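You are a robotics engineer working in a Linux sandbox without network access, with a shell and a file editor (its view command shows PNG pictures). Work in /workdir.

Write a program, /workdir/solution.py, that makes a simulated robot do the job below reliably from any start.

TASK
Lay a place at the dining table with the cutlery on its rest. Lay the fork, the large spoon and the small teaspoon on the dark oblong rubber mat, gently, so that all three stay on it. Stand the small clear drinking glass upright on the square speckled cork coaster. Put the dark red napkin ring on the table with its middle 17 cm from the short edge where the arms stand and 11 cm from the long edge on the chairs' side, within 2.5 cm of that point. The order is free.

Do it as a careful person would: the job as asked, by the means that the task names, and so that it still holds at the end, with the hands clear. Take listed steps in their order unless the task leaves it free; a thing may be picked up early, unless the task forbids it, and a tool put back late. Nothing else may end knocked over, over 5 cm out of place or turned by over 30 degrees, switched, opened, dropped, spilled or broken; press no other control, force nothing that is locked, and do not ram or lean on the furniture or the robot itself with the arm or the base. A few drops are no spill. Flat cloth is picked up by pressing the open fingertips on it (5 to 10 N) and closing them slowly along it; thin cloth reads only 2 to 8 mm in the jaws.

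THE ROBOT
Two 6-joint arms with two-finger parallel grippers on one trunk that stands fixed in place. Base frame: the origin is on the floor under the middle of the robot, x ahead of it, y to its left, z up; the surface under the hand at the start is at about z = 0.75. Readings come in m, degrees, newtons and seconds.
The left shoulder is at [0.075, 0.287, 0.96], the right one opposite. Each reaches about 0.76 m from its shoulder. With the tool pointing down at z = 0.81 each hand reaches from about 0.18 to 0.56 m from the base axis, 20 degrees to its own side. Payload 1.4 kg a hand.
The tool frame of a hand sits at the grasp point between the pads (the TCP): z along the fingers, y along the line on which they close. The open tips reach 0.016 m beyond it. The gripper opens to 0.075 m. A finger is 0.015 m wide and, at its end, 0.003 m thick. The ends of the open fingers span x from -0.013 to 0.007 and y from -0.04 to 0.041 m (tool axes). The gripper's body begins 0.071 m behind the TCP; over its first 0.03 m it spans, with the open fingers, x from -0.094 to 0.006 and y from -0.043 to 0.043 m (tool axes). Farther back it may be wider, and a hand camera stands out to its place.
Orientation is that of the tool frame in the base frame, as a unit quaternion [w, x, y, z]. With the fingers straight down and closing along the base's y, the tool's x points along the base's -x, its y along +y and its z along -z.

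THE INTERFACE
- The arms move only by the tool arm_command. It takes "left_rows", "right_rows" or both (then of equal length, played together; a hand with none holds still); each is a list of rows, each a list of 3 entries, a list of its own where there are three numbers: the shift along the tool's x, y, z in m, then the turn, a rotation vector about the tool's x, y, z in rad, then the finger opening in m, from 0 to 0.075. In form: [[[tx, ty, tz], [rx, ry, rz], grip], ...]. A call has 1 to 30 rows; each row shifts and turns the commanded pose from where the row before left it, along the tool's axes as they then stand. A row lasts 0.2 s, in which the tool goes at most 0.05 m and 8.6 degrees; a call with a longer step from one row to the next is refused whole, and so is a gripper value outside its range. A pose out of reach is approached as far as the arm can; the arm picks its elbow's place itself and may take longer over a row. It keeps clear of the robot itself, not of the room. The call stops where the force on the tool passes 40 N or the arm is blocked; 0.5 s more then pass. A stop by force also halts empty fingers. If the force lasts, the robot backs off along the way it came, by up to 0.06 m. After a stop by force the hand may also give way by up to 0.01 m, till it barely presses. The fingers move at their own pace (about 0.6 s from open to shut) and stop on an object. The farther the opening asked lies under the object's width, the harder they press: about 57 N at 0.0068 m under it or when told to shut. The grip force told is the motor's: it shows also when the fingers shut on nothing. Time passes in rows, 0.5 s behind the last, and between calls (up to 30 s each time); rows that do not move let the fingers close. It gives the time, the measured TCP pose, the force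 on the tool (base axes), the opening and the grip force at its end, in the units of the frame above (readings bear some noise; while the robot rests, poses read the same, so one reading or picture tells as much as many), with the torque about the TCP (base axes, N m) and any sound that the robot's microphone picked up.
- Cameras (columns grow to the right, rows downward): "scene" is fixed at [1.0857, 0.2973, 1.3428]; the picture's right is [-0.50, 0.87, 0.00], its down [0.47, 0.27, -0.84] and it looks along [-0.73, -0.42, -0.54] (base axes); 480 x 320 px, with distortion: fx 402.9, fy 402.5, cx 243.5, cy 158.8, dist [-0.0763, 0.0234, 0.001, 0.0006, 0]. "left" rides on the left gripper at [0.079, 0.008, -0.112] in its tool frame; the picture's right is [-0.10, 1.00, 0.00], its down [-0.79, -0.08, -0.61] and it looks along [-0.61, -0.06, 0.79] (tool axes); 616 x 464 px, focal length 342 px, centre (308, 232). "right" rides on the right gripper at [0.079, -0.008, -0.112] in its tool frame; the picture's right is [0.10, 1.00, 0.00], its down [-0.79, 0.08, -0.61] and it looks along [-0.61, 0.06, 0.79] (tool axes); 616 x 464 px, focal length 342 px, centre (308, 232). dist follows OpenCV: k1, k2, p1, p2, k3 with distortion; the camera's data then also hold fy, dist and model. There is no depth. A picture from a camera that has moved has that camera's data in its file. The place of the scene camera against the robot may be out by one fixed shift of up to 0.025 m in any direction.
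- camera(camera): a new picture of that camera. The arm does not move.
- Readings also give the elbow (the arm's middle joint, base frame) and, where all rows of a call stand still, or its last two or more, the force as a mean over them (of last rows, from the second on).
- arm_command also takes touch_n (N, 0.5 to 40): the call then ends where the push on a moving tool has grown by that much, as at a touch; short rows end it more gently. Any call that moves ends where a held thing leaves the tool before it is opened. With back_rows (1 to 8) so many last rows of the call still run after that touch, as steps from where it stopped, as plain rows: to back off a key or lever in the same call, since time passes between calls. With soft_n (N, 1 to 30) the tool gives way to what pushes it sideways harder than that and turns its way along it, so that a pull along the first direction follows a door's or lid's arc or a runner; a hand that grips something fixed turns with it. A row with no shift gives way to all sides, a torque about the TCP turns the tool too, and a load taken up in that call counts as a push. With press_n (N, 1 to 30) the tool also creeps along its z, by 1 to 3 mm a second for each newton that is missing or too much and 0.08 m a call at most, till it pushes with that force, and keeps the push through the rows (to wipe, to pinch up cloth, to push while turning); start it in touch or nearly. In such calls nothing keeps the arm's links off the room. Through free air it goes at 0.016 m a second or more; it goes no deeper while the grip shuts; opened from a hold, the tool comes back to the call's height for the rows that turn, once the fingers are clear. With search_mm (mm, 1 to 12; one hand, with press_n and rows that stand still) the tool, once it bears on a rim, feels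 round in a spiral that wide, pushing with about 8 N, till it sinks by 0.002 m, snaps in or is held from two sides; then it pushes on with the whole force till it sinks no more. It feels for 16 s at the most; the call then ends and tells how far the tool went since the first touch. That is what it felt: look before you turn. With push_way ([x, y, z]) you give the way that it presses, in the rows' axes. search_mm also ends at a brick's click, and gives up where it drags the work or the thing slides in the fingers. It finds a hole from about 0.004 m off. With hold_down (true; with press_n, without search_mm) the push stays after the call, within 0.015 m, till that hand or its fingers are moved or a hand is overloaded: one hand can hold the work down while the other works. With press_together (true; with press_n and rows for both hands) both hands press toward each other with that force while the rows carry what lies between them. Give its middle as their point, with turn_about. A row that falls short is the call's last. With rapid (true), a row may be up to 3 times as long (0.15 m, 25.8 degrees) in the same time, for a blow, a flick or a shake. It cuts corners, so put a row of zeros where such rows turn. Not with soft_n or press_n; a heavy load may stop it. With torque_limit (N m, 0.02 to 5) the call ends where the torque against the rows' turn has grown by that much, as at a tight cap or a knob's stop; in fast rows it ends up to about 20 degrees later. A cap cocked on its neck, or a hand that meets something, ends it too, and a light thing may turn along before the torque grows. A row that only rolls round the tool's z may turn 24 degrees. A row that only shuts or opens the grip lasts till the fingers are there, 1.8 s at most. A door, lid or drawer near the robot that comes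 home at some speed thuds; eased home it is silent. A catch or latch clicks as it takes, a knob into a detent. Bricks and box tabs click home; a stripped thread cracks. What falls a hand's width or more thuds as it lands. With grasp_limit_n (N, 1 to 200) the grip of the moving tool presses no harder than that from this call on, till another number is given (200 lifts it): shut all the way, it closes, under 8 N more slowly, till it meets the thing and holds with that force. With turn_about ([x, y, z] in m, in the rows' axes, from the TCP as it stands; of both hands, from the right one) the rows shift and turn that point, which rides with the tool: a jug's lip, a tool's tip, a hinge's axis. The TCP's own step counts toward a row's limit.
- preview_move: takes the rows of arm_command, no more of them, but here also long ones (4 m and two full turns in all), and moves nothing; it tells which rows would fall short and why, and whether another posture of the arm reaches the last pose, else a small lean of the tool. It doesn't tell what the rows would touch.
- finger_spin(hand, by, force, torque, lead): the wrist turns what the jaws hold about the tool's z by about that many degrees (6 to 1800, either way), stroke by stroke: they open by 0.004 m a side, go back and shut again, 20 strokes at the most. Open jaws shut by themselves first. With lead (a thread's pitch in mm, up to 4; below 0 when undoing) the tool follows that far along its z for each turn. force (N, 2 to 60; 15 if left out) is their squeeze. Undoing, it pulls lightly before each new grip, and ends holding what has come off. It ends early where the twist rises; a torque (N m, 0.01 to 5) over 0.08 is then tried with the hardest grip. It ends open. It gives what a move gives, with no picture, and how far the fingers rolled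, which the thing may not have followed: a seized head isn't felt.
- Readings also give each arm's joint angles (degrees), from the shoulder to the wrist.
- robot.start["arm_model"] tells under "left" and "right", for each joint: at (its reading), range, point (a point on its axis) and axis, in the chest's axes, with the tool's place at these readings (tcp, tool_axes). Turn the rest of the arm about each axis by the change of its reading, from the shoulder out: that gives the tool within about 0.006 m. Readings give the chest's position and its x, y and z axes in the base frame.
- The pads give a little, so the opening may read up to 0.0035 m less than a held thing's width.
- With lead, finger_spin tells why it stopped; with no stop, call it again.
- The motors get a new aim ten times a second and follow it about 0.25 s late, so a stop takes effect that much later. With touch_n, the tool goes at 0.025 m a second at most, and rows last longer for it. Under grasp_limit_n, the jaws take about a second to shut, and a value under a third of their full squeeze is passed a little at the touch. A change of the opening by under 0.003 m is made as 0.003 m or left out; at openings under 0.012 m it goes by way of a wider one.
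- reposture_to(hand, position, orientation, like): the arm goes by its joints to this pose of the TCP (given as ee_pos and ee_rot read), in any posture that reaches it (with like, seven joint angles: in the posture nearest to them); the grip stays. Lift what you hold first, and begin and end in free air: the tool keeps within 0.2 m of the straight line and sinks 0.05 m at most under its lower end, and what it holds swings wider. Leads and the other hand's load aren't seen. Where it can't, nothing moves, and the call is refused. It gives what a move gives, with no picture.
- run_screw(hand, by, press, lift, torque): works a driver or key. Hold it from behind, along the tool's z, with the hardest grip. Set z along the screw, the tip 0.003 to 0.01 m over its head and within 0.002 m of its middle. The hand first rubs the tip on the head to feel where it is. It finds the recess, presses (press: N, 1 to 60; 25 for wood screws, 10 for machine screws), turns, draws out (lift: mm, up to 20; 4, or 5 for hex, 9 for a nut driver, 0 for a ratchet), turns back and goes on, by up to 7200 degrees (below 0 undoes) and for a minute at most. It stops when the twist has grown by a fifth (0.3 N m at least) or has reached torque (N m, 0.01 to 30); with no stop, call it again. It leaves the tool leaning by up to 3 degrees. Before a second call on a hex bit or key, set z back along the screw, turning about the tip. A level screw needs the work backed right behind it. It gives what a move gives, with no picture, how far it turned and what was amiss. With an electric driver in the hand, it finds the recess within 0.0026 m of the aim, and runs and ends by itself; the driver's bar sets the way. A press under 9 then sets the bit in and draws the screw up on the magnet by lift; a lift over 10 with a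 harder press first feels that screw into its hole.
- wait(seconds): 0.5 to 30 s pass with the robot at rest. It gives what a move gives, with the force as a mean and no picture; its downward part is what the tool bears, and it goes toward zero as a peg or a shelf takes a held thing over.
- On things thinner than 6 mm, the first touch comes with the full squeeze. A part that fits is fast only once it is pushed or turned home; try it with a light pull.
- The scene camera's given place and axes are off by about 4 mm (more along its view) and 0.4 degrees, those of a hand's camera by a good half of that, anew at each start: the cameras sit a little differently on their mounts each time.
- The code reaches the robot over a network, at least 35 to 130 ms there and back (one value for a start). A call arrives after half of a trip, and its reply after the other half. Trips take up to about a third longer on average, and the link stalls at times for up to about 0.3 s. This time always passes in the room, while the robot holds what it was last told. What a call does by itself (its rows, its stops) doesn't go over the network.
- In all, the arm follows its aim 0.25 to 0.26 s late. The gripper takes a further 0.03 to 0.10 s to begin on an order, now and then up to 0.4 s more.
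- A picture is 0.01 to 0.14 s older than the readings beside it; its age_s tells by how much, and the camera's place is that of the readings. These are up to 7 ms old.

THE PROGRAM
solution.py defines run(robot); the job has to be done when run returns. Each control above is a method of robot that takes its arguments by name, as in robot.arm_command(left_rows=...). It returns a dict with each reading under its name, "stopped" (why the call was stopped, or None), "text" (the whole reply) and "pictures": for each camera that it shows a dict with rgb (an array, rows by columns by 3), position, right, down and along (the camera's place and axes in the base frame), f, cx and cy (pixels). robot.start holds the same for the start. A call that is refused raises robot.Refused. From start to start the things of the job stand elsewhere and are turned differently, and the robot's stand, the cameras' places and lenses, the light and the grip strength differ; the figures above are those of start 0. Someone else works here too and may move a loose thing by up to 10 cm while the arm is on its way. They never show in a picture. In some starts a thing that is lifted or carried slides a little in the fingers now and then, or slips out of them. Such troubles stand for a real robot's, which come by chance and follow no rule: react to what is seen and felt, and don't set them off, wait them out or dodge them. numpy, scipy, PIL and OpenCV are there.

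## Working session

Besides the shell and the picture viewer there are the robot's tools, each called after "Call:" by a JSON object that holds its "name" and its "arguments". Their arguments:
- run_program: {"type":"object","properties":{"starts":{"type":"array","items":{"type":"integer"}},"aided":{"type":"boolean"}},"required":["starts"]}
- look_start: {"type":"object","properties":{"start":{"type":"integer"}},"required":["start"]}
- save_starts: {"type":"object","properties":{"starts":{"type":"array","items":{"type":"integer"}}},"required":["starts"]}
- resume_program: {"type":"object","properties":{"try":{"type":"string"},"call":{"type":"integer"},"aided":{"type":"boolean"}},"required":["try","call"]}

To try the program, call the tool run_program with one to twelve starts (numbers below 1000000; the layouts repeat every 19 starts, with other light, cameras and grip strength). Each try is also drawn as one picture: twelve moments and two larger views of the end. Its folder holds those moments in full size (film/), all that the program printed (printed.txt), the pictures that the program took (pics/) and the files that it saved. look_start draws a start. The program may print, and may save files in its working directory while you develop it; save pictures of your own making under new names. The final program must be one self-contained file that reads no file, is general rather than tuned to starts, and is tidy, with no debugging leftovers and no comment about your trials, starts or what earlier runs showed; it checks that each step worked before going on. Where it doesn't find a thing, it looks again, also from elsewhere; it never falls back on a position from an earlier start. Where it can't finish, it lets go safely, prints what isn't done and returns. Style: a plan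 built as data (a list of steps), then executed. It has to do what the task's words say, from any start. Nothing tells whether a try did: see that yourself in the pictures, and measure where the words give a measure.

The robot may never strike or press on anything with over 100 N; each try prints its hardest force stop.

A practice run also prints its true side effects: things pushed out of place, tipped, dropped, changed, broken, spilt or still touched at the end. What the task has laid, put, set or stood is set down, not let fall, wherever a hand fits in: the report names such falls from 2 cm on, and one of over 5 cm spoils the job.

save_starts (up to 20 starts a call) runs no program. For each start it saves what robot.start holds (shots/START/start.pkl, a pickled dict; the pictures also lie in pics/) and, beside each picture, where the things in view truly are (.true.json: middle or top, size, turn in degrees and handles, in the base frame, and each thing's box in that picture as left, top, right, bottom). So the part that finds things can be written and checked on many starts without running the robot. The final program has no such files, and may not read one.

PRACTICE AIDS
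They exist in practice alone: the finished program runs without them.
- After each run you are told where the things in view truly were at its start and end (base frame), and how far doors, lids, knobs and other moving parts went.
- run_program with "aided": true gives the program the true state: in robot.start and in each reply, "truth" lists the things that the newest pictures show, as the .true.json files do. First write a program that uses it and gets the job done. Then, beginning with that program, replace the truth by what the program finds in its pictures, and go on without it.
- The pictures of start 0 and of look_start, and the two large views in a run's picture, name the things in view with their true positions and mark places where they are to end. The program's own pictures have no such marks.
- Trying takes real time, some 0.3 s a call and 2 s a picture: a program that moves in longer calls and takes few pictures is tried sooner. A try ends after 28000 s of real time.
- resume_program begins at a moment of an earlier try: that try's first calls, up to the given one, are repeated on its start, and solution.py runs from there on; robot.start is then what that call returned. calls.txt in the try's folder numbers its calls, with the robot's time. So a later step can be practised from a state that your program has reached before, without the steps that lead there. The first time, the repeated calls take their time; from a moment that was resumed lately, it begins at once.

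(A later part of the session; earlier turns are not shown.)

```bash
cd /workdir && cat src/c_view.py
```

```text
# ---------------------------------------------------------------- pictures

class View:
    """A picture from a hand's camera, as four channels: redness, brightness, blueness, yellowness."""

    ERROR_SPREAD = np.r_[[0.0007] * 3, np.radians([0.25] * 3)]

    def __init__(self, picture, chain, read, joints, opening):
        self.chain, self.read, self.effect = chain, read, chain.error_effect(joints)
        self.error = np.zeros(6)        # what the arm's steady error leaves unexplained in this picture
        self.cues = {}
        axes = np.array([picture["right"], picture["down"], picture["along"]]).T
        self.mount = np.linalg.inv(read) @ pose(picture["position"], turn(rotvec(axes)))
        self.focal, self.centre = picture["f"], np.array([picture["cx"], picture["cy"]]) - 0.5
        self.update()
        red, green, blue = cv2.split(np.log(cv2.GaussianBlur(picture["rgb"].astype(np.float32), (0, 0), 0.8) + 8))
        self.channels = np.dstack([red - green, green, blue, green - blue])
        self.channels[self.hand_mask(opening)] = np.nan

    def update(self):
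        self.tool = twisted(self.read, self.effect @ self.chain.error + self.error)
        self.camera = self.tool @ self.mount
        self.eye = self.camera[:3, 3]

    def project(self, points):
        """Pixels and depths of points in the base frame."""
        local = (points - self.eye) @ self.camera[:3, :3]
        depth = np.maximum(local[..., 2:], 1e-3)
        return local[..., :2] / depth * self.focal + self.centre, depth[..., 0]

    def hand_mask(self, opening):
        mask = np.zeros(self.channels.shape[:2], np.uint8)
        parts = [box_points(PALM)] + [finger[i:i + 2].reshape(-1, 3) for finger in finger_sections(opening)
                                      for i in range(len(finger) - 1)]
        for part in parts:
            pixels, _ = self.project(transform(self.tool, part))
            cv2.fillConvexPoly(mask, cv2.convexHull(np.int32(pixels)), 1)
        return cv2.dilate(mask, cv2.getStructuringElement(cv2.MORPH_ELLIPSE, (15, 15))) > 0

    def mask(self, thing, margin):
        """The pixels that a thing covers."""
        pixels, depth = self.project(thing.outline(self.eye, margin)[0])
        mask = np.zeros(self.channels.shape[:2], np.uint8)
        return (cv2.fillPoly(mask, [np.int32(pixels)], 1) if depth.max() > 0.02 else mask) > 0

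    def cue(self, thing):
        """The thing's contrast in this picture. The last few are kept."""
        if thing.cue not in self.cues:
            self.cues = dict(list(self.cues.items())[-1:] + [(thing.cue, thing.contrast(self))])
        return self.cues[thing.cue]


def sample(image, pixels):
    """The image at these pixels (at least two leading axes); NaN outside it."""
    grid = np.clip(pixels, -10, 1e4).astype(np.float32).reshape(-1, pixels.shape[-2], 2)
    values = cv2.remap(image, grid, None, cv2.INTER_LINEAR, borderValue=(np.nan,) * 4)
    return values.reshape(pixels.shape[:-1] + image.shape[2:])


def ground_grid(low, high, step, z=0.0):
    xs, ys = np.meshgrid(np.arange(low[0], high[0], step), np.arange(low[1], high[1], step), indexing="ij")
    return np.dstack([xs, ys, np.full_like(xs, z)])


# ---------------------------------------------------------------- the things and their outlines

def rounded_rectangle(length, width, radius):
    angles = np.linspace(0, np.pi / 2, 6) + np.arange(4)[:, None] * np.pi / 2
    centres = np.array([[1, 1], [-1, 1], [-1, -1], [1, -1]]) * [length / 2 - radius, width / 2 - radius]
    return (centres[:, None] + radius * heading(angles)[..., :2]).reshape(-1, 2)


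def spoon_outline(length, handle, bowl_length, bowl_width):
    neck = np.pi - np.arcsin(handle / bowl_width)
    bowl = heading(np.linspace(-neck, neck, 20))[:, :2] * [bowl_length / 2, bowl_width / 2]
    return np.vstack([[[-length / 2, handle / 2], [-length / 2, -handle / 2]], bowl + [(length - bowl_length) / 2, 0]])


def fork_outline(length, handle, head_length, head_width):
    neck = length / 2 - head_length
    side = np.array([[-length / 2, -handle / 2], [neck, -handle / 2], [neck, -head_width / 2],
                     [length / 2, -head_width / 2]])
    return np.vstack([side, side[::-1] * [1, -1]])


@dataclass(eq=False)
class Thing:
    """Something on the table. Its cue (weights on a view's channels) rises by about 1 at its outline, outward."""

    name: str
    height: float
    cue: tuple
    frame: np.ndarray = None        # its pose, at the middle of its underside; None while it is not known
    ceiling: float = np.inf         # a rise beyond this is the edge of something else
    sure: float = 0.62              # the share of its outline that has to be seen on edges
    small: bool = True              # whether it is put on other things, and not they on it
    closed: bool = True             # whether the outline goes all the way round
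    width: float = 0.0              # between the jaws
    play: float = 0.022             # how much wider the jaws open for it
    squeeze: float = 200.0          # the limit of the grip's force
    weight: float = 0.0             # in N, if it is enough to pull the arm down
    long = False                    # whether it can lie across another thing
    taper = 0.0                     # how far its sides lean outward, per height

    @property
    def centre(self):
        return self.frame[:3, 3] + self.frame[:3, 2] * self.height / 2

    @property
    def yaw(self):
        return np.arctan2(self.frame[1, 0], self.frame[0, 0])

    @property
    def top(self):
        return transform(self.frame, self.body())[:, 2].max()

    @property
    def size(self):
        return 2 * np.linalg.norm(self.body()[:, :2], axis=1).max()

    def in_jaws(self):
        """Its pose once the jaws have closed on it."""
        return self.frame

    def guesses(self, views, low, high):
        """Poses between low and high in which it may be."""
        return candidates(self, views, low, high)

    def fallen(self, views, low, high):
        """Poses between low and high in which it may be lying on its side."""
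        return []

    def contrast(self, view):
        return view.channels @ np.float32(self.cue)

    def depth(self, points):
        """How far these points lie inside its footprint; below 0 outside."""
        corners = self.footprint()[:, :2]
        sides = np.roll(corners, -1, 0) - corners
        offsets = points[..., None, :2] - corners
        share = np.clip(np.sum(offsets * sides, -1) / np.sum(sides * sides, -1), 0, 1)
        distance = np.linalg.norm(offsets - share[..., None] * sides, axis=-1).min(-1)
        bearings = np.arctan2(offsets[..., 1], offsets[..., 0])
        winding = wrap(np.roll(bearings, -1, -1) - bearings).sum(-1)
        return np.where(np.abs(winding) > 1, distance, -distance)


@dataclass(eq=False)
class Flat(Thing):
    """A flat thing with a counterclockwise outline."""

    corners: np.ndarray = None
    edge: tuple = (0.0, 0.0)        # heights of the outline where it faces the camera, and where not
    yaws: np.ndarray = field(default_factory=lambda: np.arange(-180, 180, 3))

    def __post_init__(self):
        corners = np.vstack([self.corners, self.corners[:1]]) if self.closed else self.corners[:3]
        sides = np.diff(corners, axis=0)
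        ends = np.r_[0, np.cumsum(np.linalg.norm(sides, axis=1))]
        along = (np.arange(120) + 0.5) / 120 * ends[-1]
        side = np.searchsorted(ends, along) - 1
        self.tangents = np.c_[unit(sides)[side], np.zeros(120)]
        self.points = np.c_[corners[side], np.zeros(120)] + self.tangents * (along - ends[side])[:, None]
        self.weights = np.ones(120)

    def outline(self, eye, margin=0.0):
        """Points of the outline as seen from eye, and its tangents there."""
        points, tangents = transform(self.frame, self.points), self.tangents @ self.frame[:3, :3].T
        outward = np.cross(tangents, self.frame[:3, 2])
        facing = np.sum(outward * (eye - points), -1) > 0
        return points + margin * outward + np.outer(np.where(facing, *self.edge), self.frame[:3, 2]), tangents

    def body(self):
        """Its corners, below and above, in its own axes."""
        return np.vstack([np.c_[self.corners, np.full(len(self.corners), z)] for z in (0, self.height)])

    def footprint(self):
        return transform(self.frame, self.body()[:len(self.corners)])

    def response(self, views, grid, blur):
        """How well the outline fits at each place of a grid, and at which yaw."""
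        step = grid[1, 0, 0] - grid[0, 0, 0]
        slopes, total = np.zeros(grid.shape[:2] + (2,)), np.full(grid.shape[:2], 1e-6)
        for view in views:
            pixels, depth = view.project(grid + self.edge[1] * UP)
            top = ndimage.gaussian_filter(sample(view.cue(self), pixels), blur / step * 0.6, truncate=2.5)
            slope = np.dstack(np.gradient(top)) * 2.5 * blur / step
            weight = np.isfinite(slope).all(-1) / np.maximum(depth, 0.25) ** 2
            slope = np.nan_to_num(slope)
            rise = np.linalg.norm(slope, axis=-1, keepdims=True)
            slope *= (ndimage.maximum_filter(rise, 5) < self.ceiling) / np.sqrt(0.25 + rise ** 2)
            slopes, total = slopes + slope * weight[..., None], total + weight
        slopes = np.float32(slopes / total[..., None])
        best, best_yaw = np.full(total.shape, -1.0), np.zeros(total.shape)
        for yaw in np.radians(self.yaws):
            spin = turn(yaw * UP)
            cells = np.round((self.points @ spin.T)[:, :2] / step).astype(int)
            first = np.minimum(cells.min(0), 0)
            normals = np.cross(self.tangents @ spin.T, UP) * self.weights[:, None] / self.weights.sum()
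            kernel = np.zeros((*(np.maximum(cells.max(0), 0) - first + 1), 2), np.float32)
            np.add.at(kernel, tuple((cells - first).T), normals[:, :2])
            fit = sum(cv2.filter2D(slopes[..., i], -1, kernel[..., i], anchor=(-int(first[1]), -int(first[0])),
                                   borderType=cv2.BORDER_CONSTANT) for i in range(2))
            best_yaw[fit > best] = yaw
            best = np.maximum(best, fit)
        return best, best_yaw


@dataclass(eq=False)
class Top(Flat):
    """The table's top. Its outline runs along the first two sides only, and only wood can make it."""

    def contrast(self, view):
        cue = super().contrast(view)
        return np.minimum(cue, np.nanpercentile(cue[::8, ::8], 20) + 1)


@dataclass(eq=False)
class Cutlery(Flat):
    balance: float = 0.0            # where it is gripped, from its middle toward its head
    mat: Flat = None
    cue_on_mat, long = (0, -2.0, 0, 0), True

    def __post_init__(self):
        super().__post_init__()
        plain = (np.abs(self.tangents[:, 0]) > 0.999) & (np.abs(self.points[:, 1]) < self.width * 0.51)
        self.weights = np.where(plain, 1.0, 2.0)
        self.points[~plain & (self.points[:, 0] > 0), 2] = max(0.0, self.height * 0.8 - self.edge[1])

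    def in_jaws(self):
        return level(self.frame[:3, 3], self.yaw)

    def guesses(self, views, low, high):
        return candidates(self, views, low, high) + candidates(self, views, low, high, TABLE_Z + self.mat.height)

    def contrast(self, view):
        """One cue on the wood and another on the mat, each against its own ground, so that no step lies between."""
        inner, outer = (view.mask(self.mat, margin) for margin in (-0.004, 0.004))
        result = np.full(inner.shape, -np.inf, np.float32)
        for weights, certain, possible in ((self.cue, ~outer, ~inner), (self.cue_on_mat, inner, outer)):
            cue = view.channels @ np.float32(weights)
            used = np.float32(certain & np.isfinite(cue))
            total, count = (cv2.blur(part, (91, 91)) for part in (np.nan_to_num(cue) * used, used))
            result = np.maximum(result, np.where(possible & (count > 1e-3), cue - total / (count + 1e-6), -np.inf))
        return np.where(np.isinf(result), np.nan, result)


@dataclass(eq=False)
class Round(Thing):
    """An upright thing with a round, perhaps tapering wall."""

    radii: tuple = (0.0, 0.0)       # of its outline, at the foot and at the top
    foot: float = 0.0               # the height where its outline begins
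    wall: float = 0.0               # how far it reaches beyond its outline
    weights = np.ones(48)

    @property
    def taper(self):
        return (self.radii[1] - self.radii[0]) / self.height

    def outline(self, eye, margin=0.0):
        """Points of the silhouette as seen from eye, and its tangents there."""
        offset = np.einsum("...i,...ij->...j", eye - self.frame[..., :3, 3], self.frame[..., :3, :3])
        (x, y, z), taper = np.split(offset, 3, -1), self.taper
        half = np.arccos(np.clip((self.radii[0] + taper * z) / (np.hypot(x, y) + 1e-9), -1, 1))
        below, above = 2 * half - 2 * np.pi * (z < self.foot), 2 * np.pi * (z > self.height) - 2 * half
        share, ones = (np.arange(12) + 0.5) / 12, np.ones(12)
        angles = np.concatenate([below * share - half, half * ones, half + above * share, -half * ones], -1)
        senses = np.repeat(np.sign(np.concatenate([below, 0 * half, above, 0 * half], -1)), 12, -1)[..., None]
        heights = self.foot + np.r_[0 * ones, share, ones, share[::-1]][:, None] * (self.height - self.foot)
        outward, rising = heading(np.arctan2(y, x) + angles), np.repeat([0, 1, 0, -1], 12)[:, None]
        points = outward * (self.radii[0] + taper * heights + margin) + heights * UP
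        tangents = senses * np.cross(UP, outward) + rising * (UP + taper * outward)
        return transform(self.frame, points), tangents @ np.swapaxes(self.frame[..., :3, :3], -1, -2)

    def body(self):
        """Its rims, below and above, in its own axes."""
        rim = heading(np.arange(16) * np.pi / 8)
        return np.vstack([rim * (radius + self.wall) + z * UP for radius, z in zip(self.radii, (0, self.height))])

    def footprint(self):
        points = transform(self.frame, self.body())
        return points[cv2.convexHull(np.float32(points[:, :2]), returnPoints=False)[:, 0]]

    def fallen(self, views, low, high):
        (foot, top), half = self.radii, self.height / 2
        corners = np.array([[-half, -foot], [half, -top], [half, top], [-half, foot]])
        side = Flat(self.name, 2 * top, self.cue, ceiling=self.ceiling, corners=corners, edge=(top, top),
                    yaws=np.arange(-90, 90, 10))
        lying = pose([-half, 0, foot + self.wall], turn([0, np.pi / 2 - self.taper, 0]))
        return [frame @ level([0, 0, 0], flip) @ lying for frame in candidates(side, views, low, high)
                for flip in (0, np.pi)]

    def response(self, views, grid, blur):
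        total, count = np.zeros(grid.shape[:2]), np.zeros(grid.shape[:2])
        for view in views:
            cue = cv2.blur(view.cue(self), (3, 3))
            for row, centres in enumerate(grid):
                outlines = replace(self, frame=level(centres, 0.0)).outline(view.eye)
                pixels, normals, scale = project_outline(view, *outlines)
                across = normals * scale[..., None] * blur
                rise = sample(cue, pixels + across) - sample(cue, pixels - across)
                total[row] += np.nansum(np.clip(rise, -0.7, 0.7) * (np.abs(rise) < self.ceiling), -1) / 0.7
                count[row] += np.isfinite(rise).sum(-1)
        return total / np.maximum(count, len(self.weights)), np.zeros(total.shape)


def project_outline(view, points, tangents):
    """An outline's pixels, its outward normals in the picture, and the pixels per metre there."""
    pixels, depth = view.project(points)
    along = unit(view.project(points + 1e-3 * tangents)[0] - pixels)
    return pixels, along[..., ::-1] * [-1, 1], view.focal / depth


def make_things():
    metal = (4.0, 0, -0.25, 0)
    mat = Flat("mat", 0.012, (4.0, 1.2, 0, 0), corners=rounded_rectangle(0.2475, 0.108, 0.02), edge=(0.0034, 0.0096),
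               yaws=np.arange(-90, 90, 3), small=False)
    things = [
        Top("table", 0.0, (-8.0, 0, 0, 0), corners=np.array([[0, 0.75], [0, 0], [0.45, 0], [1, 0], [1, 1], [0, 1]]),
            edge=(-0.025, 0), yaws=np.arange(-16, 17, 2), small=False, closed=False, sure=0.55),
        mat,
        Flat("coaster", 0.006, (0, -2.5, 0, 0), corners=rounded_rectangle(0.09, 0.09, 0.012), edge=(0.003, 0.0045),
             yaws=np.arange(-45, 45, 5), small=False),
        Flat("pill box", 0.022, (3.0, 0, 0, 0), corners=rounded_rectangle(0.21, 0.042, 0.003), edge=(0.001, 0.022),
             yaws=np.arange(-90, 90, 3), small=False),
        Cutlery("fork", 0.004, metal, corners=fork_outline(0.185, 0.012, 0.052, 0.024), edge=(0.001, 0.0026),
                width=0.012, balance=0.0, mat=mat),
        Cutlery("spoon", 0.007, metal, corners=spoon_outline(0.184, 0.012, 0.052, 0.036), edge=(0.001, 0.003),
                width=0.012, balance=0.018, mat=mat),
        Cutlery("teaspoon", 0.005, metal, corners=spoon_outline(0.135, 0.010, 0.038, 0.026), edge=(0.001, 0.0026),
                width=0.010, balance=0.010, mat=mat),
        Round("ring", 0.03, (-2.0, 0, 0, 0), radii=(0.0217, 0.0217), wall=0.002, width=0.044, squeeze=25,
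              sure=0.55),
        Round("glass", 0.085, (12.0, 1.0, 0, -4.0), ceiling=2.3, radii=(0.0205, 0.0283), foot=0.005, wall=0.002,
              width=0.056, squeeze=25, weight=2.0),
    ]
    return {thing.name: thing for thing in things}


# ---------------------------------------------------------------- fitting outlines to pictures

def find_edges(thing, view, reach):
    """For each point of the outline the strongest edge within reach (m) of it."""
    points, tangents = thing.outline(view.eye)
    pixels, normals, scale = project_outline(view, points, tangents)
    span = np.clip(reach * scale, 2.5, 60)[:, None]
    offsets = np.linspace(-1, 1, 41) * span
    half_step = normals[:, None] * np.maximum(1.5, span / 10)[..., None]
    cue, spots = view.cue(thing), pixels[:, None] + normals[:, None] * offsets[..., None]
    rise = sample(cue, spots + half_step) - sample(cue, spots - half_step)
    seen = np.isfinite(rise[:, 20])
    best = np.argmax(np.nan_to_num(rise) * np.exp(-0.4 * (offsets / span) ** 2), 1)
    index = np.arange(len(points))
    strength = np.nan_to_num(rise[index, best]) * (seen & ~np.any(np.abs(rise) > thing.ceiling, 1))
    return dict(points=points, normals=normals, scale=scale, miss=offsets[index, best], seen=seen,
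                strength=np.clip(strength / 0.35 - 0.3, 0, 1))


def agreement(thing, views):
    """The share of the visible outline that lies on edges, and the share that is visible at all."""
    hits = count = 0.0
    seen = np.zeros(len(thing.weights), bool)
    for view in views:
        edges = find_edges(thing, view, 0.004)
        near = np.abs(edges["miss"]) < np.maximum(1.8, 0.0022 * edges["scale"])
        hits += np.sum(thing.weights * edges["strength"] * near)
        count += np.sum(thing.weights * edges["seen"])
        seen |= edges["seen"]
    return hits / max(count, 1), np.average(seen, weights=thing.weights)


LEVEL = np.array([0.02, 0.02, 1e-6, 1e-6, 1e-6, 0.2])       # how freely a fit may shift and turn a thing
LOOSE = np.array([0.02, 0.02, 0.005, 0.1, 0.1, 0.2])


def fit(things, views, reaches, calibrate=False, freedom=LEVEL):
    """Move the outlines onto the edges; with calibrate, find the errors of the arms and views along with them."""
    erring = list(dict.fromkeys([view.chain for view in views] + views)) if calibrate else []
    spreads = [freedom] * len(things) + [owner.ERROR_SPREAD for owner in erring]
    ends = np.cumsum([len(spread) for spread in spreads])
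    columns = {owner: slice(end - len(spread), end) for owner, spread, end in zip(things + erring, spreads, ends)}
    prior = np.concatenate(spreads) ** -2.0
    for reach in reaches:
        rows, misses, weights, softness = [], [], [], []
        for view, thing in product(views, things):
            edges = find_edges(thing, view, reach)
            used = edges["strength"] > 0
            points, normals, scale = edges["points"][used], edges["normals"][used], edges["scale"][used]
            slant = np.sum(normals * (view.project(points)[0] - view.centre), 1) / view.focal
            pull = scale[:, None] * np.c_[normals, -slant] @ view.camera[:3, :3].T
            row = np.zeros((len(points), ends[-1]))
            moment, axis = np.cross(points - thing.frame[:3, 3], pull), thing.frame[:3, 2]
            row[:, columns[thing]] = np.c_[pull, moment - isinstance(thing, Round) * np.outer(moment @ axis, axis)]
            if calibrate:
                row[:, columns[view]] = -np.c_[pull, np.cross(points - view.tool[:3, 3], pull)]
                row[:, columns[view.chain]] = row[:, columns[view]] @ view.effect
            rows.append(row)
            misses.append(edges["miss"][used])
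            weights.append(edges["strength"][used] / 2.5 ** 2)
            softness.append(np.maximum(0.8, 0.3 * reach * scale))
        rows, misses, weights, softness = map(np.concatenate, (rows, misses, weights, softness))
        values = np.concatenate([np.zeros(6 * len(things))] + [owner.error for owner in erring])
        step = np.zeros(ends[-1])
        for _ in range(4):
            weighted = rows.T * weights / (1 + ((misses - rows @ step) / softness) ** 2)
            step = np.linalg.solve(weighted @ rows + np.diag(prior), weighted @ misses - prior * values)
        for thing in things:
            thing.frame = twisted(thing.frame, step[columns[thing]])
        for owner in erring:
            owner.error = owner.error + step[columns[owner]]
        for view in views:
            view.update()


def candidates(thing, views, low, high, floor=TABLE_Z, blur=0.004, count=6):
    """The level poses on this floor in which the outline fits best, best first."""
    grid = ground_grid(low, high, 0.005 if isinstance(thing, Round) else 0.7 * blur, floor)
    response, yaws = thing.response(views, grid, blur)
    peaks = np.argwhere(response == ndimage.maximum_filter(response, 7))
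    peaks = sorted(map(tuple, peaks), key=lambda peak: -response[peak])[:count]
    return [level(grid[peak], yaws[peak]) for peak in peaks]
```

```bash
cd /workdir && cat src/d_table.py src/f_plan.py; cat x_drop.py; cat res.py; cat build.py
```

```text
# ---------------------------------------------------------------- the table and what is on it

class Table:
    """The places of the things, and a map of whatever else stands about."""

    LOW, HIGH = np.array([0.10, -0.46]), np.array([0.90, 0.56])
    CELL, TALLEST = 0.004, 0.12
    BENEFIT = 0.15          # how much less of a thing's outline will do where it is expected

    def __init__(self):
        self.things = make_things()
        self.grid = ground_grid(self.LOW, self.HIGH, self.CELL, TABLE_Z)
        self.clutter = np.full(self.grid.shape[:2], self.TALLEST)

    def known(self):
        return [thing for thing in self.things.values() if thing.frame is not None]

    def support(self, thing, point):
        """What a thing rests on if its middle is at this point."""
        for base in (self.things["mat"], self.things["coaster"]):
            if thing.small and base.frame is not None and base.depth(point) > 0:
                return base
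        return self.things["table"]

    def resting(self, thing, frame):
        """The pose in which a thing comes to rest level below this one."""
        above = replace(thing, frame=frame)
        return level([*above.centre[:2], TABLE_Z + self.support(thing, above.centre).height], above.yaw)

    def put(self, thing, frame):
        """Note where a thing was left. The things stay listed in the order in which they were put down."""
        thing.frame = self.resting(thing, frame)
        self.things[thing.name] = self.things.pop(thing.name)

    def lies_on_another(self, thing):
        known = self.known()
        outline = thing.outline(thing.centre + UP)[0]
        return any(other.small and other.depth(outline).max() > 0.003 for other in known[:known.index(thing)])

    def calibrate(self, views):
        """Find one arm's error by the mat: in any one picture first, then in all of them."""
        mat, chain = self.things["mat"], views[0].chain
        for first in views:
            chain.error = np.zeros(12)
            for view in views:
                view.error = np.zeros(6)
                view.update()
            mat.frame = candidates(mat, [first], self.LOW, self.HIGH, blur=0.008, count=1)[0]
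            fit([mat], [first], (0.03, 0.02, 0.012, 0.006, 0.004), calibrate=True)
            for view in views:
                view.update()
            fit([mat], views, (0.03, 0.03, 0.02, 0.02, 0.012, 0.006, 0.004), calibrate=True)
            if agreement(mat, views)[0] > 0.6:
                return mat.frame
        raise Trouble("the mat was not found")

    def survey(self, views_by_arm):
        """Find the arms' errors, the things and the clutter. What is seen clearly takes its place first."""
        mat, views = self.things["mat"], sum(views_by_arm, [])
        if mat.frame is None or not self.locate(mat, views):
            first, second = (self.calibrate(own) for own in views_by_arm)
            mat.frame = shifted(first, (second - first)[:3, 3] / 2)
        fit([mat], views, (0.02, 0.012, 0.006, 0.004), calibrate=True)
        expected = {thing: thing.frame for thing in self.things.values() if thing is not mat}
        for thing in expected:
            thing.frame = None
        for margin, thing in product((self.BENEFIT, 0), expected):
            found = thing.frame is None and self.locate(thing, views, expected[thing], np.inf, margin)
            if found and isinstance(thing, Flat):
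                fit(self.known(), views, (0.005, 0.004), calibrate=True)
        fit(self.known(), views, (0.004, 0.003, 0.003), calibrate=True)
        self.map_clutter(views_by_arm)

    def try_place(self, thing, views, frame, enough=0.5, freedom=LEVEL):
        """How well the thing agrees with the pictures when it is fitted from this pose on, and its pose then."""
        trial = replace(thing, frame=frame)
        fit([trial], views, (0.008, 0.006, 0.004, 0.003), freedom=freedom)
        score, seen = agreement(trial, views)
        return score * min(1, seen / enough) * self.has_room(trial), trial.frame

    def has_room(self, thing):
        """Whether a thing can be where it is: on the table, and not for the most part in the place of another."""
        base = self.support(thing, thing.centre)
        spine = thing.centre + np.outer(np.linspace(-0.4, 0.4, 9), thing.frame[:3, 0]) * thing.size * thing.long
        taken = any(np.mean(other.depth(spine) > -0.004 * other.small) > 0.7 for other in self.known()
                    if other.closed and other.small <= thing.small and other.name not in (thing.name, base.name))
        return not thing.closed or not taken and (base.frame is None or base.depth(thing.centre) > -0.005)

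    def locate(self, thing, views, expected=None, within=0.14, margin=0.0):
        """Whether the thing is seen where it is expected or within that distance. If so, its pose is noted.

        It is first sought at rest. Several views can also show it leaning on something or lying on its side.
        """
        expected, trials = thing.frame if expected is None else expected, []
        low, high, centre = self.LOW, self.HIGH, np.zeros(2)

        def attempt(frames, bonus, **options):
            for frame in frames:
                if np.linalg.norm(frame[:2, 3] - centre) < within:
                    trials.append((*self.try_place(thing, views, frame, **options), bonus))
            trials.sort(key=lambda trial: -trial[0] - trial[2])

        def doubtful():
            return not trials or trials[0][0] < thing.sure + self.BENEFIT

        if expected is not None:
            centre = expected[:2, 3]
            low, high = np.maximum(low, centre - within - 0.1), np.minimum(high, centre + within + 0.1)
            attempt([expected], self.BENEFIT, enough=0.3)
        if doubtful():
            guesses = [self.resting(thing, frame) for frame in thing.guesses(views, low, high)]
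            attempt(guesses, 0 if len(views) > 1 else -self.BENEFIT)
        dev("  locate", thing.name, len(views), ["%.2f%+.2f" % (t[0], t[2]) for t in trials[:3]], np.round((trials[0][1][:2, 3] - centre) * 1000, 1))  #DEV
        if doubtful() and thing.small and len(views) > 1:
            for _, frame, bonus in trials[:3]:
                attempt([frame], bonus - 0.1, freedom=LOOSE)
            attempt(thing.fallen(views, low, high), 0)
            dev("  loose", thing.name, [("%.2f%+.2f" % (t[0], t[2]), np.round(t[1][:3, 3] * 1000).tolist(), np.round(np.degrees(np.arcsin(t[1][2, :2]))).tolist()) for t in trials[:2]])  #DEV
        score, frame, bonus = trials[0]
        if score + bonus > thing.sure + margin:
            thing.frame = frame
        return thing.frame is frame

    def wood(self, views):
        """The table's redness and yellowness in these pictures of one camera, where it is free of glare."""
        top = self.grid[::3, ::3][self.things["mat"].depth(self.grid[::3, ::3]) > -0.16]
        top = top[self.things["mat"].depth(top) < -0.01]
        colours = np.vstack([sample(view.channels, view.project(top[None])[0])[0] for view in views])[:, [0, 3]]
        low, high = np.nanpercentile(colours[:, 0], [55, 85])
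        return np.median(colours[(colours[:, 0] > low) & (colours[:, 0] < high)], 0)

    def bare(self, view, wood):
        """The pixels that show the table's top, or a known thing on it. Glare has no edges, things have."""
        smooth = cv2.GaussianBlur(view.channels, (0, 0), 1.2)
        even = np.all(np.hypot(*np.gradient(smooth, axis=(0, 1))) < [0.016, 0.06, 1.0, 0.025], -1)
        tint = smooth[..., [0, 3]] - wood
        count, patches = cv2.connectedComponents(cv2.morphologyEx(np.uint8(even), cv2.MORPH_OPEN, np.ones((7, 7))))
        woody = np.bincount(patches[np.all(np.abs(tint) < [0.1, 0.13], -1)], minlength=count)
        woody[0] = 0
        mask = cv2.dilate(np.where((woody > 400)[patches], np.clip(tint[..., 0] / 0.15 + 1.7, 0, 1), 0),
                          np.ones((5, 5)))
        for thing in self.known():
            if thing.closed:
                plain = np.abs(tint[..., 0] + 0.06) < (0.14 if thing.name == "glass" else np.inf)
                mask[view.mask(thing, 0.004) & plain] = 1
        return cv2.morphologyEx(mask, cv2.MORPH_CLOSE, np.ones((5, 5)))

    def map_clutter(self, views_by_arm):
        """Carve away the space through which the pictures show the bare table; keep what stands on it."""
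        levels = np.arange(self.CELL, self.TALLEST, 2 * self.CELL)
        space = self.grid + levels[:, None, None, None] * UP
        free = np.zeros(space.shape[:3])
        for views in views_by_arm:
            wood = self.wood(views)
            for view in views:
                free += np.nan_to_num(sample(self.bare(view, wood), view.project(space)[0]))
        solid = ndimage.binary_opening(free < 0.95, np.ones((1, 3, 3)))
        solid &= ndimage.maximum_filter(solid[:4].any(0), 7)
        for level in range(4, len(levels)):
            solid[level] &= ndimage.maximum_filter(solid[level - 3:level].any(0), 5)
        self.clutter = np.max(solid * (levels[:, None, None] + self.CELL), 0)
        if self.things["table"].frame is not None:
            self.clutter[self.grid[..., 0] < self.things["table"].centre[0] + 0.01] = 0


# ---------------------------------------------------------------- planning

class Space:
    """How much room there is around any point, with some things left out."""

    BEAM_X, BEAM_HEIGHT = 0.16, 0.16        # the beam that carries the arms

    def __init__(self, table, without=()):
        self.low, self.cell = np.r_[table.LOW, TABLE_Z], table.CELL
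        heights = np.where(table.grid[..., 0] < self.BEAM_X, self.BEAM_HEIGHT, table.clutter)
        for thing in table.known():
            if thing.closed and thing not in without:
                cells = np.int32((thing.footprint()[:, 1::-1] - table.LOW[::-1]) / self.cell * 16)
                shape = cv2.fillPoly(np.zeros_like(heights), [cells], thing.top - TABLE_Z, shift=4)
                heights = np.maximum(heights, shape)
        layers = [np.ones(heights.shape, np.float32)]
        for level in np.arange(self.cell / 4, 0.24, self.cell):
            solid = np.uint8(heights > level)
            outside, inside = (cv2.distanceTransform(part, cv2.DIST_L2, 5) for part in (1 - solid, solid))
            layers.append(np.minimum((outside - inside) * self.cell, np.maximum(layers[-1], 0) + self.cell))
        self.room = np.dstack(layers[1:])

    def clearance(self, points, allowance=0.0):
        """The least room around these points (along their last axis but one)."""
        cells = np.clip(np.round((points - self.low) / self.cell).astype(int), 0, np.array(self.room.shape) - 1)
        return (self.room[cells[..., 0], cells[..., 1], cells[..., 2]] + allowance).min(-1)


def shortfall(value, wanted):
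    return np.maximum(0, 1 - value / wanted) ** 2


def backed_off(hands, distance=0.08):
    return shifted(hands, unit(UP - hands[..., :3, 2]) * distance)


def grasps(thing):
    """Hand poses that grip the thing where it is, and how awkward each is."""
    if isinstance(thing, Cutlery):
        yaw, tilt, shift = (axis.ravel() for axis in np.meshgrid(
            [0, 180], np.arange(-16, 50, 8), [-0.045, -0.03, -0.02, -0.01, 0, 0.01]))
        axes = hand_axes(thing.yaw + np.radians(yaw), np.radians(tilt))
        points = transform(thing.frame, np.outer(thing.balance + shift, [1, 0, 0]))
        points[:, 2] += 0.004 * np.abs(axes[:, 2, 0])
        return pose(points - axes @ TIP, axes), (tilt / 25) ** 2 + (shift / 0.02) ** 2
    least = 0 if thing.frame[2, 2] > 0.5 else -56
    yaw, tilt = (axis.ravel() for axis in np.meshgrid(np.arange(-180, 180, 10), np.arange(least, 58, 7)))
    axes = hand_axes(np.radians(yaw), np.radians(tilt))
    hands = thing.frame @ pose(max(0.021, thing.height - 0.027) * UP - 0.002 * axes[..., 0], axes)
    fine = (np.abs(hands[:, 2, 1]) < 0.1) & (hands[:, 2, 2] < -0.5)
    return hands[fine], (tilt[fine] / 40) ** 2


def straddle(table, thing, grasp):
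    """The grasp moved aside, and the opening, with which the fingertips pass between a thing and its neighbours.

    Where a fingertip has no room beside the mat or the coaster, the jaws open far to the other side and reach
    down to the table, so that they rake the thing clear as they close.
    """
    gaps, sink = np.full(2, thing.play / 2), 0.0
    if isinstance(thing, Cutlery):
        beside = transform(grasp, TIP + np.outer([-1, 1], [0, thing.width / 2 + 0.006, 0]))
        higher = [other for other in table.known() if other is not thing and other.top > beside[0, 2] + 0.002]
        room = np.min([np.ones(2)] + [-other.depth(beside) / 2 for other in higher], 0)
        if room.min() < 0.003 and any(not other.small and other.depth(beside).max() > -0.006 for other in higher):
            gaps[np.argmax(room)], sink = 0.04, max(0.0, beside[0, 2] - TABLE_Z - 0.002)
        gaps = np.clip(room, 0.003, gaps)
    shift = grasp[:3, 1] * (gaps[1] - gaps[0]) / 2 - sink * UP
    return shifted(grasp, shift), min(FULL_OPENING, thing.width + gaps.sum())


def pose_costs(arm, hands, space, opening):
    """How hard it is for the arm to come down to each of these poses; infinite where it cannot."""
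    slack = arm.chain.solve(np.array([hands, backed_off(hands), shifted(hands, LIFT * UP)]))[1].min(0)
    wrists = arm.chain.wrist(hands)[:, :2]
    span = np.linalg.norm(wrists, axis=1)
    apart = np.linalg.norm(wrists + arm.chain.points[0, :2] - arm.other.rest[:2, 3], axis=1)
    costs, fine = np.full(len(hands), np.inf), (slack > 0.015) & (span > 0.14)
    points = hand_points(opening)
    nimble = np.interp(points[:, 2], [-0.02, 0.005], [0, 0.012])       # the fingertips need less room than the rest
    room = np.min([space.clearance(transform(backed_off(hands[fine], distance), points), nimble)
                   for distance in (0, 0.025, 0.05, 0.08)], 0)
    above = transform(hands[fine], points[points[:, 2] < -0.05])[..., 2].min(-1) - TABLE_Z - 0.012
    costs[fine] = np.where((room > -0.012) & (above > 0.008), 0, np.inf) + (
        8 * shortfall(room, 0.022) + 8 * shortfall(above, 0.025) + 4 * shortfall(slack[fine], 0.12)
        + 20 * shortfall(span[fine], 0.22) + 40 * shortfall(apart[fine], 0.24))
    return costs


def best_transfer(arm, table, thing, goals, hands=None):
    """The cost and the hand's poses at both ends of the easiest way to take the thing to one of the goals."""
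    costs = np.zeros(1)
    if hands is None:
        hands, costs = grasps(thing)
        around = Space(table, (thing, table.support(thing, thing.centre)))
        costs = costs + pose_costs(arm, hands, around, thing.width + thing.play)
        for failed in arm.failed:
            costs += 2 * (extent(twist_between(failed, hands)) < 0.05)
        best = np.argsort(costs)[:min(100, np.isfinite(costs).sum())]
        hands, costs = hands[best], costs[best]
    if not len(hands) or not len(goals):
        return np.inf, None, None
    ends = goals[:, None] @ np.linalg.inv(thing.in_jaws()) @ hands
    around = Space(table, (thing, table.support(thing, goals[0, :3, 3])))
    costs = costs + pose_costs(arm, ends.reshape(-1, 4, 4), around, thing.width + 0.012).reshape(ends.shape[:2])
    costs += 0.15 * np.abs(arm.chain.yaw(ends) - arm.chain.yaw(hands))
    goal, grasp = np.unravel_index(np.argmin(costs), costs.shape)
    return costs[goal, grasp], hands[grasp], ends[goal, grasp]


def routes(arm, end, space, points, margin):
    """Paths of the hand to a pose that are in reach and have room, the best first."""
    start, found = arm.tool, []
    spin = (arm.chain.yaw(end) - arm.chain.yaw(start)) * UP
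    lean = rotvec(turn(-spin) @ end[:3, :3] @ start[:3, :3].T)
    aside = np.cross(UP, end[:3, 3] - start[:3, 3])
    length = extent(np.r_[end[:3, 3] - start[:3, 3], spin + lean])
    share = np.linspace(0, 1, int(length / 0.005) + 2)[:, None]
    for lift, bow in product((None, 0, 0.015, 0.03, 0.05, 0.075, 0.1, 0.13), (0, -0.12, 0.12, -0.25, 0.25)):
        places = start[:3, 3] + share * (end[:3, 3] - start[:3, 3]) + bow * np.sin(np.pi * share) * aside
        if lift is not None:
            places[:, 2] = max(start[2, 3], end[2, 3]) + lift
        across = pose(places, turn(share * spin) @ turn(share * lean) @ start[:3, :3])
        path = np.concatenate([line(start, across[0])[:-1], across, line(across[-1], end)[1:]])
        room = space.clearance(transform(path[::2], points))
        if room.min() > min(0.004, room[0], room[-1]) - 0.003:
            detour = 0 if lift is None else 0.1 + 8 * lift
            found.append((shortfall(room, margin).sum() * 2 + detour + 1.5 * abs(bow), path))
    for _, path in sorted(found, key=lambda pair: pair[0]):
        slack = arm.chain.solve(path)[1]
        if slack.min() > np.clip(slack[0] - 0.005, -0.09, 0):
            yield path


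# test build: lets each thing drop once on its way (cutlery near the mat's edge), to exercise the recovery
_travel = Job.travel
DROPS = {'fork': 1, 'spoon': 1, 'teaspoon': 1, 'ring': 1, 'glass': 1}
RNG = []
def travel(self, arm, end):
    if not RNG: RNG.append(np.random.default_rng(int(abs(sum(arm.robot.start['left_ee_pos']) + sum(arm.robot.start['right_joint angles'])) * 1e4)))
    path = self.way(arm, end) if arm.thing and DROPS[arm.thing.name] else None
    if path is None: return _travel(self, arm, end)
    DROPS[arm.thing.name] -= 1
    if arm.thing.long:
        depth = self.table.things['mat'].depth((path @ arm.hold)[:, :3, 3])
        k = max(2, int(np.argmin(np.abs(depth - RNG[0].uniform(-0.012, 0.008)))))
        arm.follow(path[:k + 1], 0.018)
        arm.settle(twisted(path[k], np.r_[0, 0, 0, 0, 0, RNG[0].uniform(-0.12, 0.12)]))
        reply = arm.robot.arm_command(**{arm.side + '_rows': [[[0, 0, 0], [0, 0, 0], 0.03]] * 2}); arm.note(reply)
    else:
        aims = arm.aims(path, 0.018)
        k = int(RNG[0].integers(0, max(1, len(aims) - 2)))
        if k > 20: arm.play(aims[:k - 10]); aims, k = aims[k - 10:], 10
        aims = aims[:k + 3]; rows = arm.rows(aims)
        for row in rows[arm.side + '_rows'][k:]: row[2] = min(0.075, arm.thing.width + 0.008)
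        reply = arm.robot.arm_command(**rows); arm.note(reply); arm.aim = aims[-1]
    if reply['stopped']: arm.come_to_rest()
    dev('DROPPED', arm.thing.name, k, np.round(arm.tool[:3, 3] * 1000), reply['stopped'])
    arm.set_grip(0)
    raise Trouble('dropped but still between the fingers')
Job.travel = travel
MOST_SURVEYS = 14
import sys,glob,re,os
for r in sorted(glob.glob('runs/%s_*'%sys.argv[1])):
    print('##',r)
    if os.path.exists(r+'/dev.txt'):
        for l in open(r+'/dev.txt'):
            if re.match(r'(!!|DROPPED|preview)',l): print('  ',l.rstrip()[:150])
import glob,sys
mode=sys.argv[1] if len(sys.argv)>1 else 'core'
text=''.join(open(f).read() for f in sorted(glob.glob('/workdir/src/*.py')))
dev=text+open('/workdir/rec.py').read()
open('/workdir/core.py','w').write(dev)
if mode=='dev': open('/workdir/solution.py','w').write(dev+''.join(open(f).read() for f in sys.argv[2:]))
if mode=='final': open('/workdir/solution.py','w').write(''.join(l for l in text.splitlines(True) if '#DEV' not in l))
```

```bash
cd /workdir && python3 res.py 021; cat holds.py; cat tr.py; cat rec.py
```

```text
## runs/021_start46
   DROPPED fork 12 [363. -65. 792.] None
   !! 71 the fork slipped out of the fingers
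   DROPPED spoon 23 [348. -68. 795.] None
   !! 115 the spoon slipped out of the fingers
   DROPPED teaspoon 11 [387.  40. 797.] None
   !! 170 the teaspoon slipped out of the fingers
   DROPPED ring 13 [392. -68. 815.] None
   !! 196 the ring slipped out of the fingers
   DROPPED glass 2 [498. 151. 845.] None
   !! 264 the glass slipped out of the fingers
## runs/021_start48
   !! 64 the fork has been moved
   DROPPED fork 14 [355. -27. 792.] None
   !! 92 the fork slipped out of the fingers
   DROPPED spoon 22 [376. -26. 798.] None
   !! 118 the spoon slipped out of the fingers
   DROPPED teaspoon 35 [428.  93. 812.] None
   !! 147 the teaspoon slipped out of the fingers
   DROPPED ring 3 [392. 118. 811.] None
   !! 167 the ring slipped out of the fingers
   DROPPED glass 4 [539. 115. 843.] None
   !! 223 dropped but still between the fingers
   !! 270 the spoon is not to be seen where it was
   !!! 274 the spoon is not to be seen where it was
   !!! 330 the mat was not found
   !!! 382 the mat was not found
   !!! 436 the mat was not found
   preview taken
   !!! 444 no free way was found for the left arm
   preview taken
   !!! 460 no free way was found for the left arm
   preview taken
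   !!! 468 no free way was found for the left arm
   preview taken
   !!! 476 no free way was found for the left arm
   preview taken
   !!! 492 no free way was found for the left arm
   preview taken
   !!! 500 no free way was found for the left arm
   preview taken
   !!! 508 no free way was found for the left arm
   preview taken
   !!! 524 no free way was found for the left arm
   preview taken
   !!! 532 no free way was found for the left arm
   preview taken
   !!! 540 no free way was found for the left arm
   preview taken
## runs/021_start49
   DROPPED fork 12 [400. -72. 794.] None
   !! 74 the fork slipped out of the fingers
   !! 108 the spoon has been moved
   DROPPED spoon 40 [379. -81. 797.] None
   !! 127 the spoon slipped out of the fingers
   DROPPED teaspoon 8 [382.  37. 796.] None
   !! 151 the teaspoon slipped out of the fingers
   DROPPED glass 3 [544.  45. 848.] None
   !! 181 the glass slipped out of the fingers
   !!! 187 the glass is not to be seen where it was
   !!! 276 the glass is not to be seen where it was
   DROPPED ring 16 [ 504. -125.  807.] None
   !! 358 the ring slipped out of the fingers
   !!! 364 the ring is not to be seen where it was
## runs/021_start56
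   DROPPED fork 11 [400. -78. 795.] None
   !! 70 the fork slipped out of the fingers
   !! 83 the fork has been moved
   DROPPED spoon 25 [387. -70. 799.] None
   !! 105 the spoon slipped out of the fingers
   DROPPED ring 10 [ 408. -187.  817.] None
   !! 159 the ring slipped out of the fingers
   DROPPED glass 4 [518. 130. 844.] None
   !! 211 the glass slipped out of the fingers
   DROPPED teaspoon 14 [388.  30. 796.] None
   !! 273 the teaspoon slipped out of the fingers
## runs/021_start64
   !! 65 the fork has been moved
   DROPPED fork 9 [ 449. -121.  792.] None
   !! 86 the fork slipped out of the fingers
   DROPPED spoon 23 [ 379. -124.  797.] None
   !! 138 the spoon slipped out of the fingers
   DROPPED ring 20 [ 405. -226.  810.] None
   !! 163 the ring slipped out of the fingers
   DROPPED glass 9 [324. 117. 839.] None
   !! 212 dropped but still between the fingers
   DROPPED teaspoon 10 [455. -12. 803.] None
   !! 244 the teaspoon slipped out of the fingers
## runs/021_start70
   DROPPED fork 8 [394. -39. 793.] None
   !! 128 the fork slipped out of the fingers
   !! 151 the spoon slipped out of the fingers
   DROPPED spoon 22 [381. -31. 797.] None
   !! 172 the spoon slipped out of the fingers
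   !!! 178 the spoon is not to be seen where it was
   DROPPED teaspoon 12 [449.  91. 788.] None
   !! 259 the teaspoon slipped out of the fingers
   DROPPED ring 10 [ 411. -154.  797.] None
   !! 291 the ring slipped out of the fingers
   DROPPED glass 5 [630. 147. 833.] None
   !! 345 dropped but still between the fingers
   !!! 394 the coaster is not to be seen where it was
   !! 495 the teaspoon was not gripped
   !! 512 the fork was not gripped
   !! 534 the teaspoon was not gripped
   !! 678 the fork was not gripped
   !! 696 the fork was not gripped
import pickle,sys,os,numpy as np
for run in sys.argv[1:]:
    if not os.path.exists(run+'/rec.pkl'): continue
    start,log=pickle.load(open(run+'/rec.pkl','rb'));out=[]
    for side in ('left','right'):
        cur=[]
        for n,k,r in log:
            if isinstance(r,str) or side+'_grip_width' not in r: continue
            w,f=r[side+'_grip_width']*1000,r[side+'_finger_force']
            if f>12 and w>6: cur.append((w,f))
            elif cur:
                ws=[c[0] for c in cur]
                if max(ws)-min(ws)>0.35 or ws[0]>50: out.append('%s %s F%.0f'%(side[0],[round(x,1) for i,x in enumerate(ws) if i==0 or abs(x-ws[i-1])>0.15],cur[-1][1]))
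                cur=[]
    print(os.path.basename(run),*out)
import pickle,sys,numpy as np
from scipy.spatial.transform import Rotation as R
start,log=pickle.load(open(f'runs/{sys.argv[1]}/rec.pkl','rb'));side=sys.argv[2]
for i in range(int(sys.argv[3]),int(sys.argv[4])+1):
    n,k,r=log[i]
    if isinstance(r,str): print(i,n,'REFUSED',r[:100]);continue
    if side+'_ee_pos' not in r: print(i,n);continue
    ax=R.from_quat(np.roll(r[side+'_ee_rot'],-1)).as_matrix()
    print(i,n,len(k.get(side+'_rows',[])),'t',r['t'],np.round(np.array(r[side+'_ee_pos'])*1000),'tilt %.0f'%np.degrees(np.arcsin(-ax[2,0])),'w %.1f'%(r[side+'_grip_width']*1000),'g',r[side+'_finger_force'],'F',r[side+'_ft_force'],r['stopped'] or '',r.get('sound') or r.get('heard') or '')


import pickle
class Recorder:
    def __init__(s,robot): s.r=robot; s.start=robot.start; s.Refused=robot.Refused; s.log=[]
    def __getattr__(s,name):
        def call(**k):
            try: r=getattr(s.r,name)(**k)
            except s.Refused as e: s.log.append((name,k,str(e))); raise
            s.log.append((name,k,r)); return r
        return call
    def save(s): pickle.dump((s.start,s.log),open('rec.pkl','wb')); open('dev.txt','w').write('\n'.join(DEVLOG)+'\n')
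DEVLOG=[]
def dev(*a): DEVLOG.append(' '.join(map(str,a)))
def state(arm,target):
    t=twist_between(target,arm.tool);r=next(x[2] for x in arm.robot.log[::-1] if not isinstance(x[2],str) and 'left_ee_pos' in x[2])
    return 'd%s r%s F%s w%.1f'%(np.round(t[:3]*1000,1).tolist(),np.round(np.degrees(t[3:]),1).tolist(),np.round(r[arm.side+'_ft_force']).astype(int).tolist(),arm.opening*1000)
```

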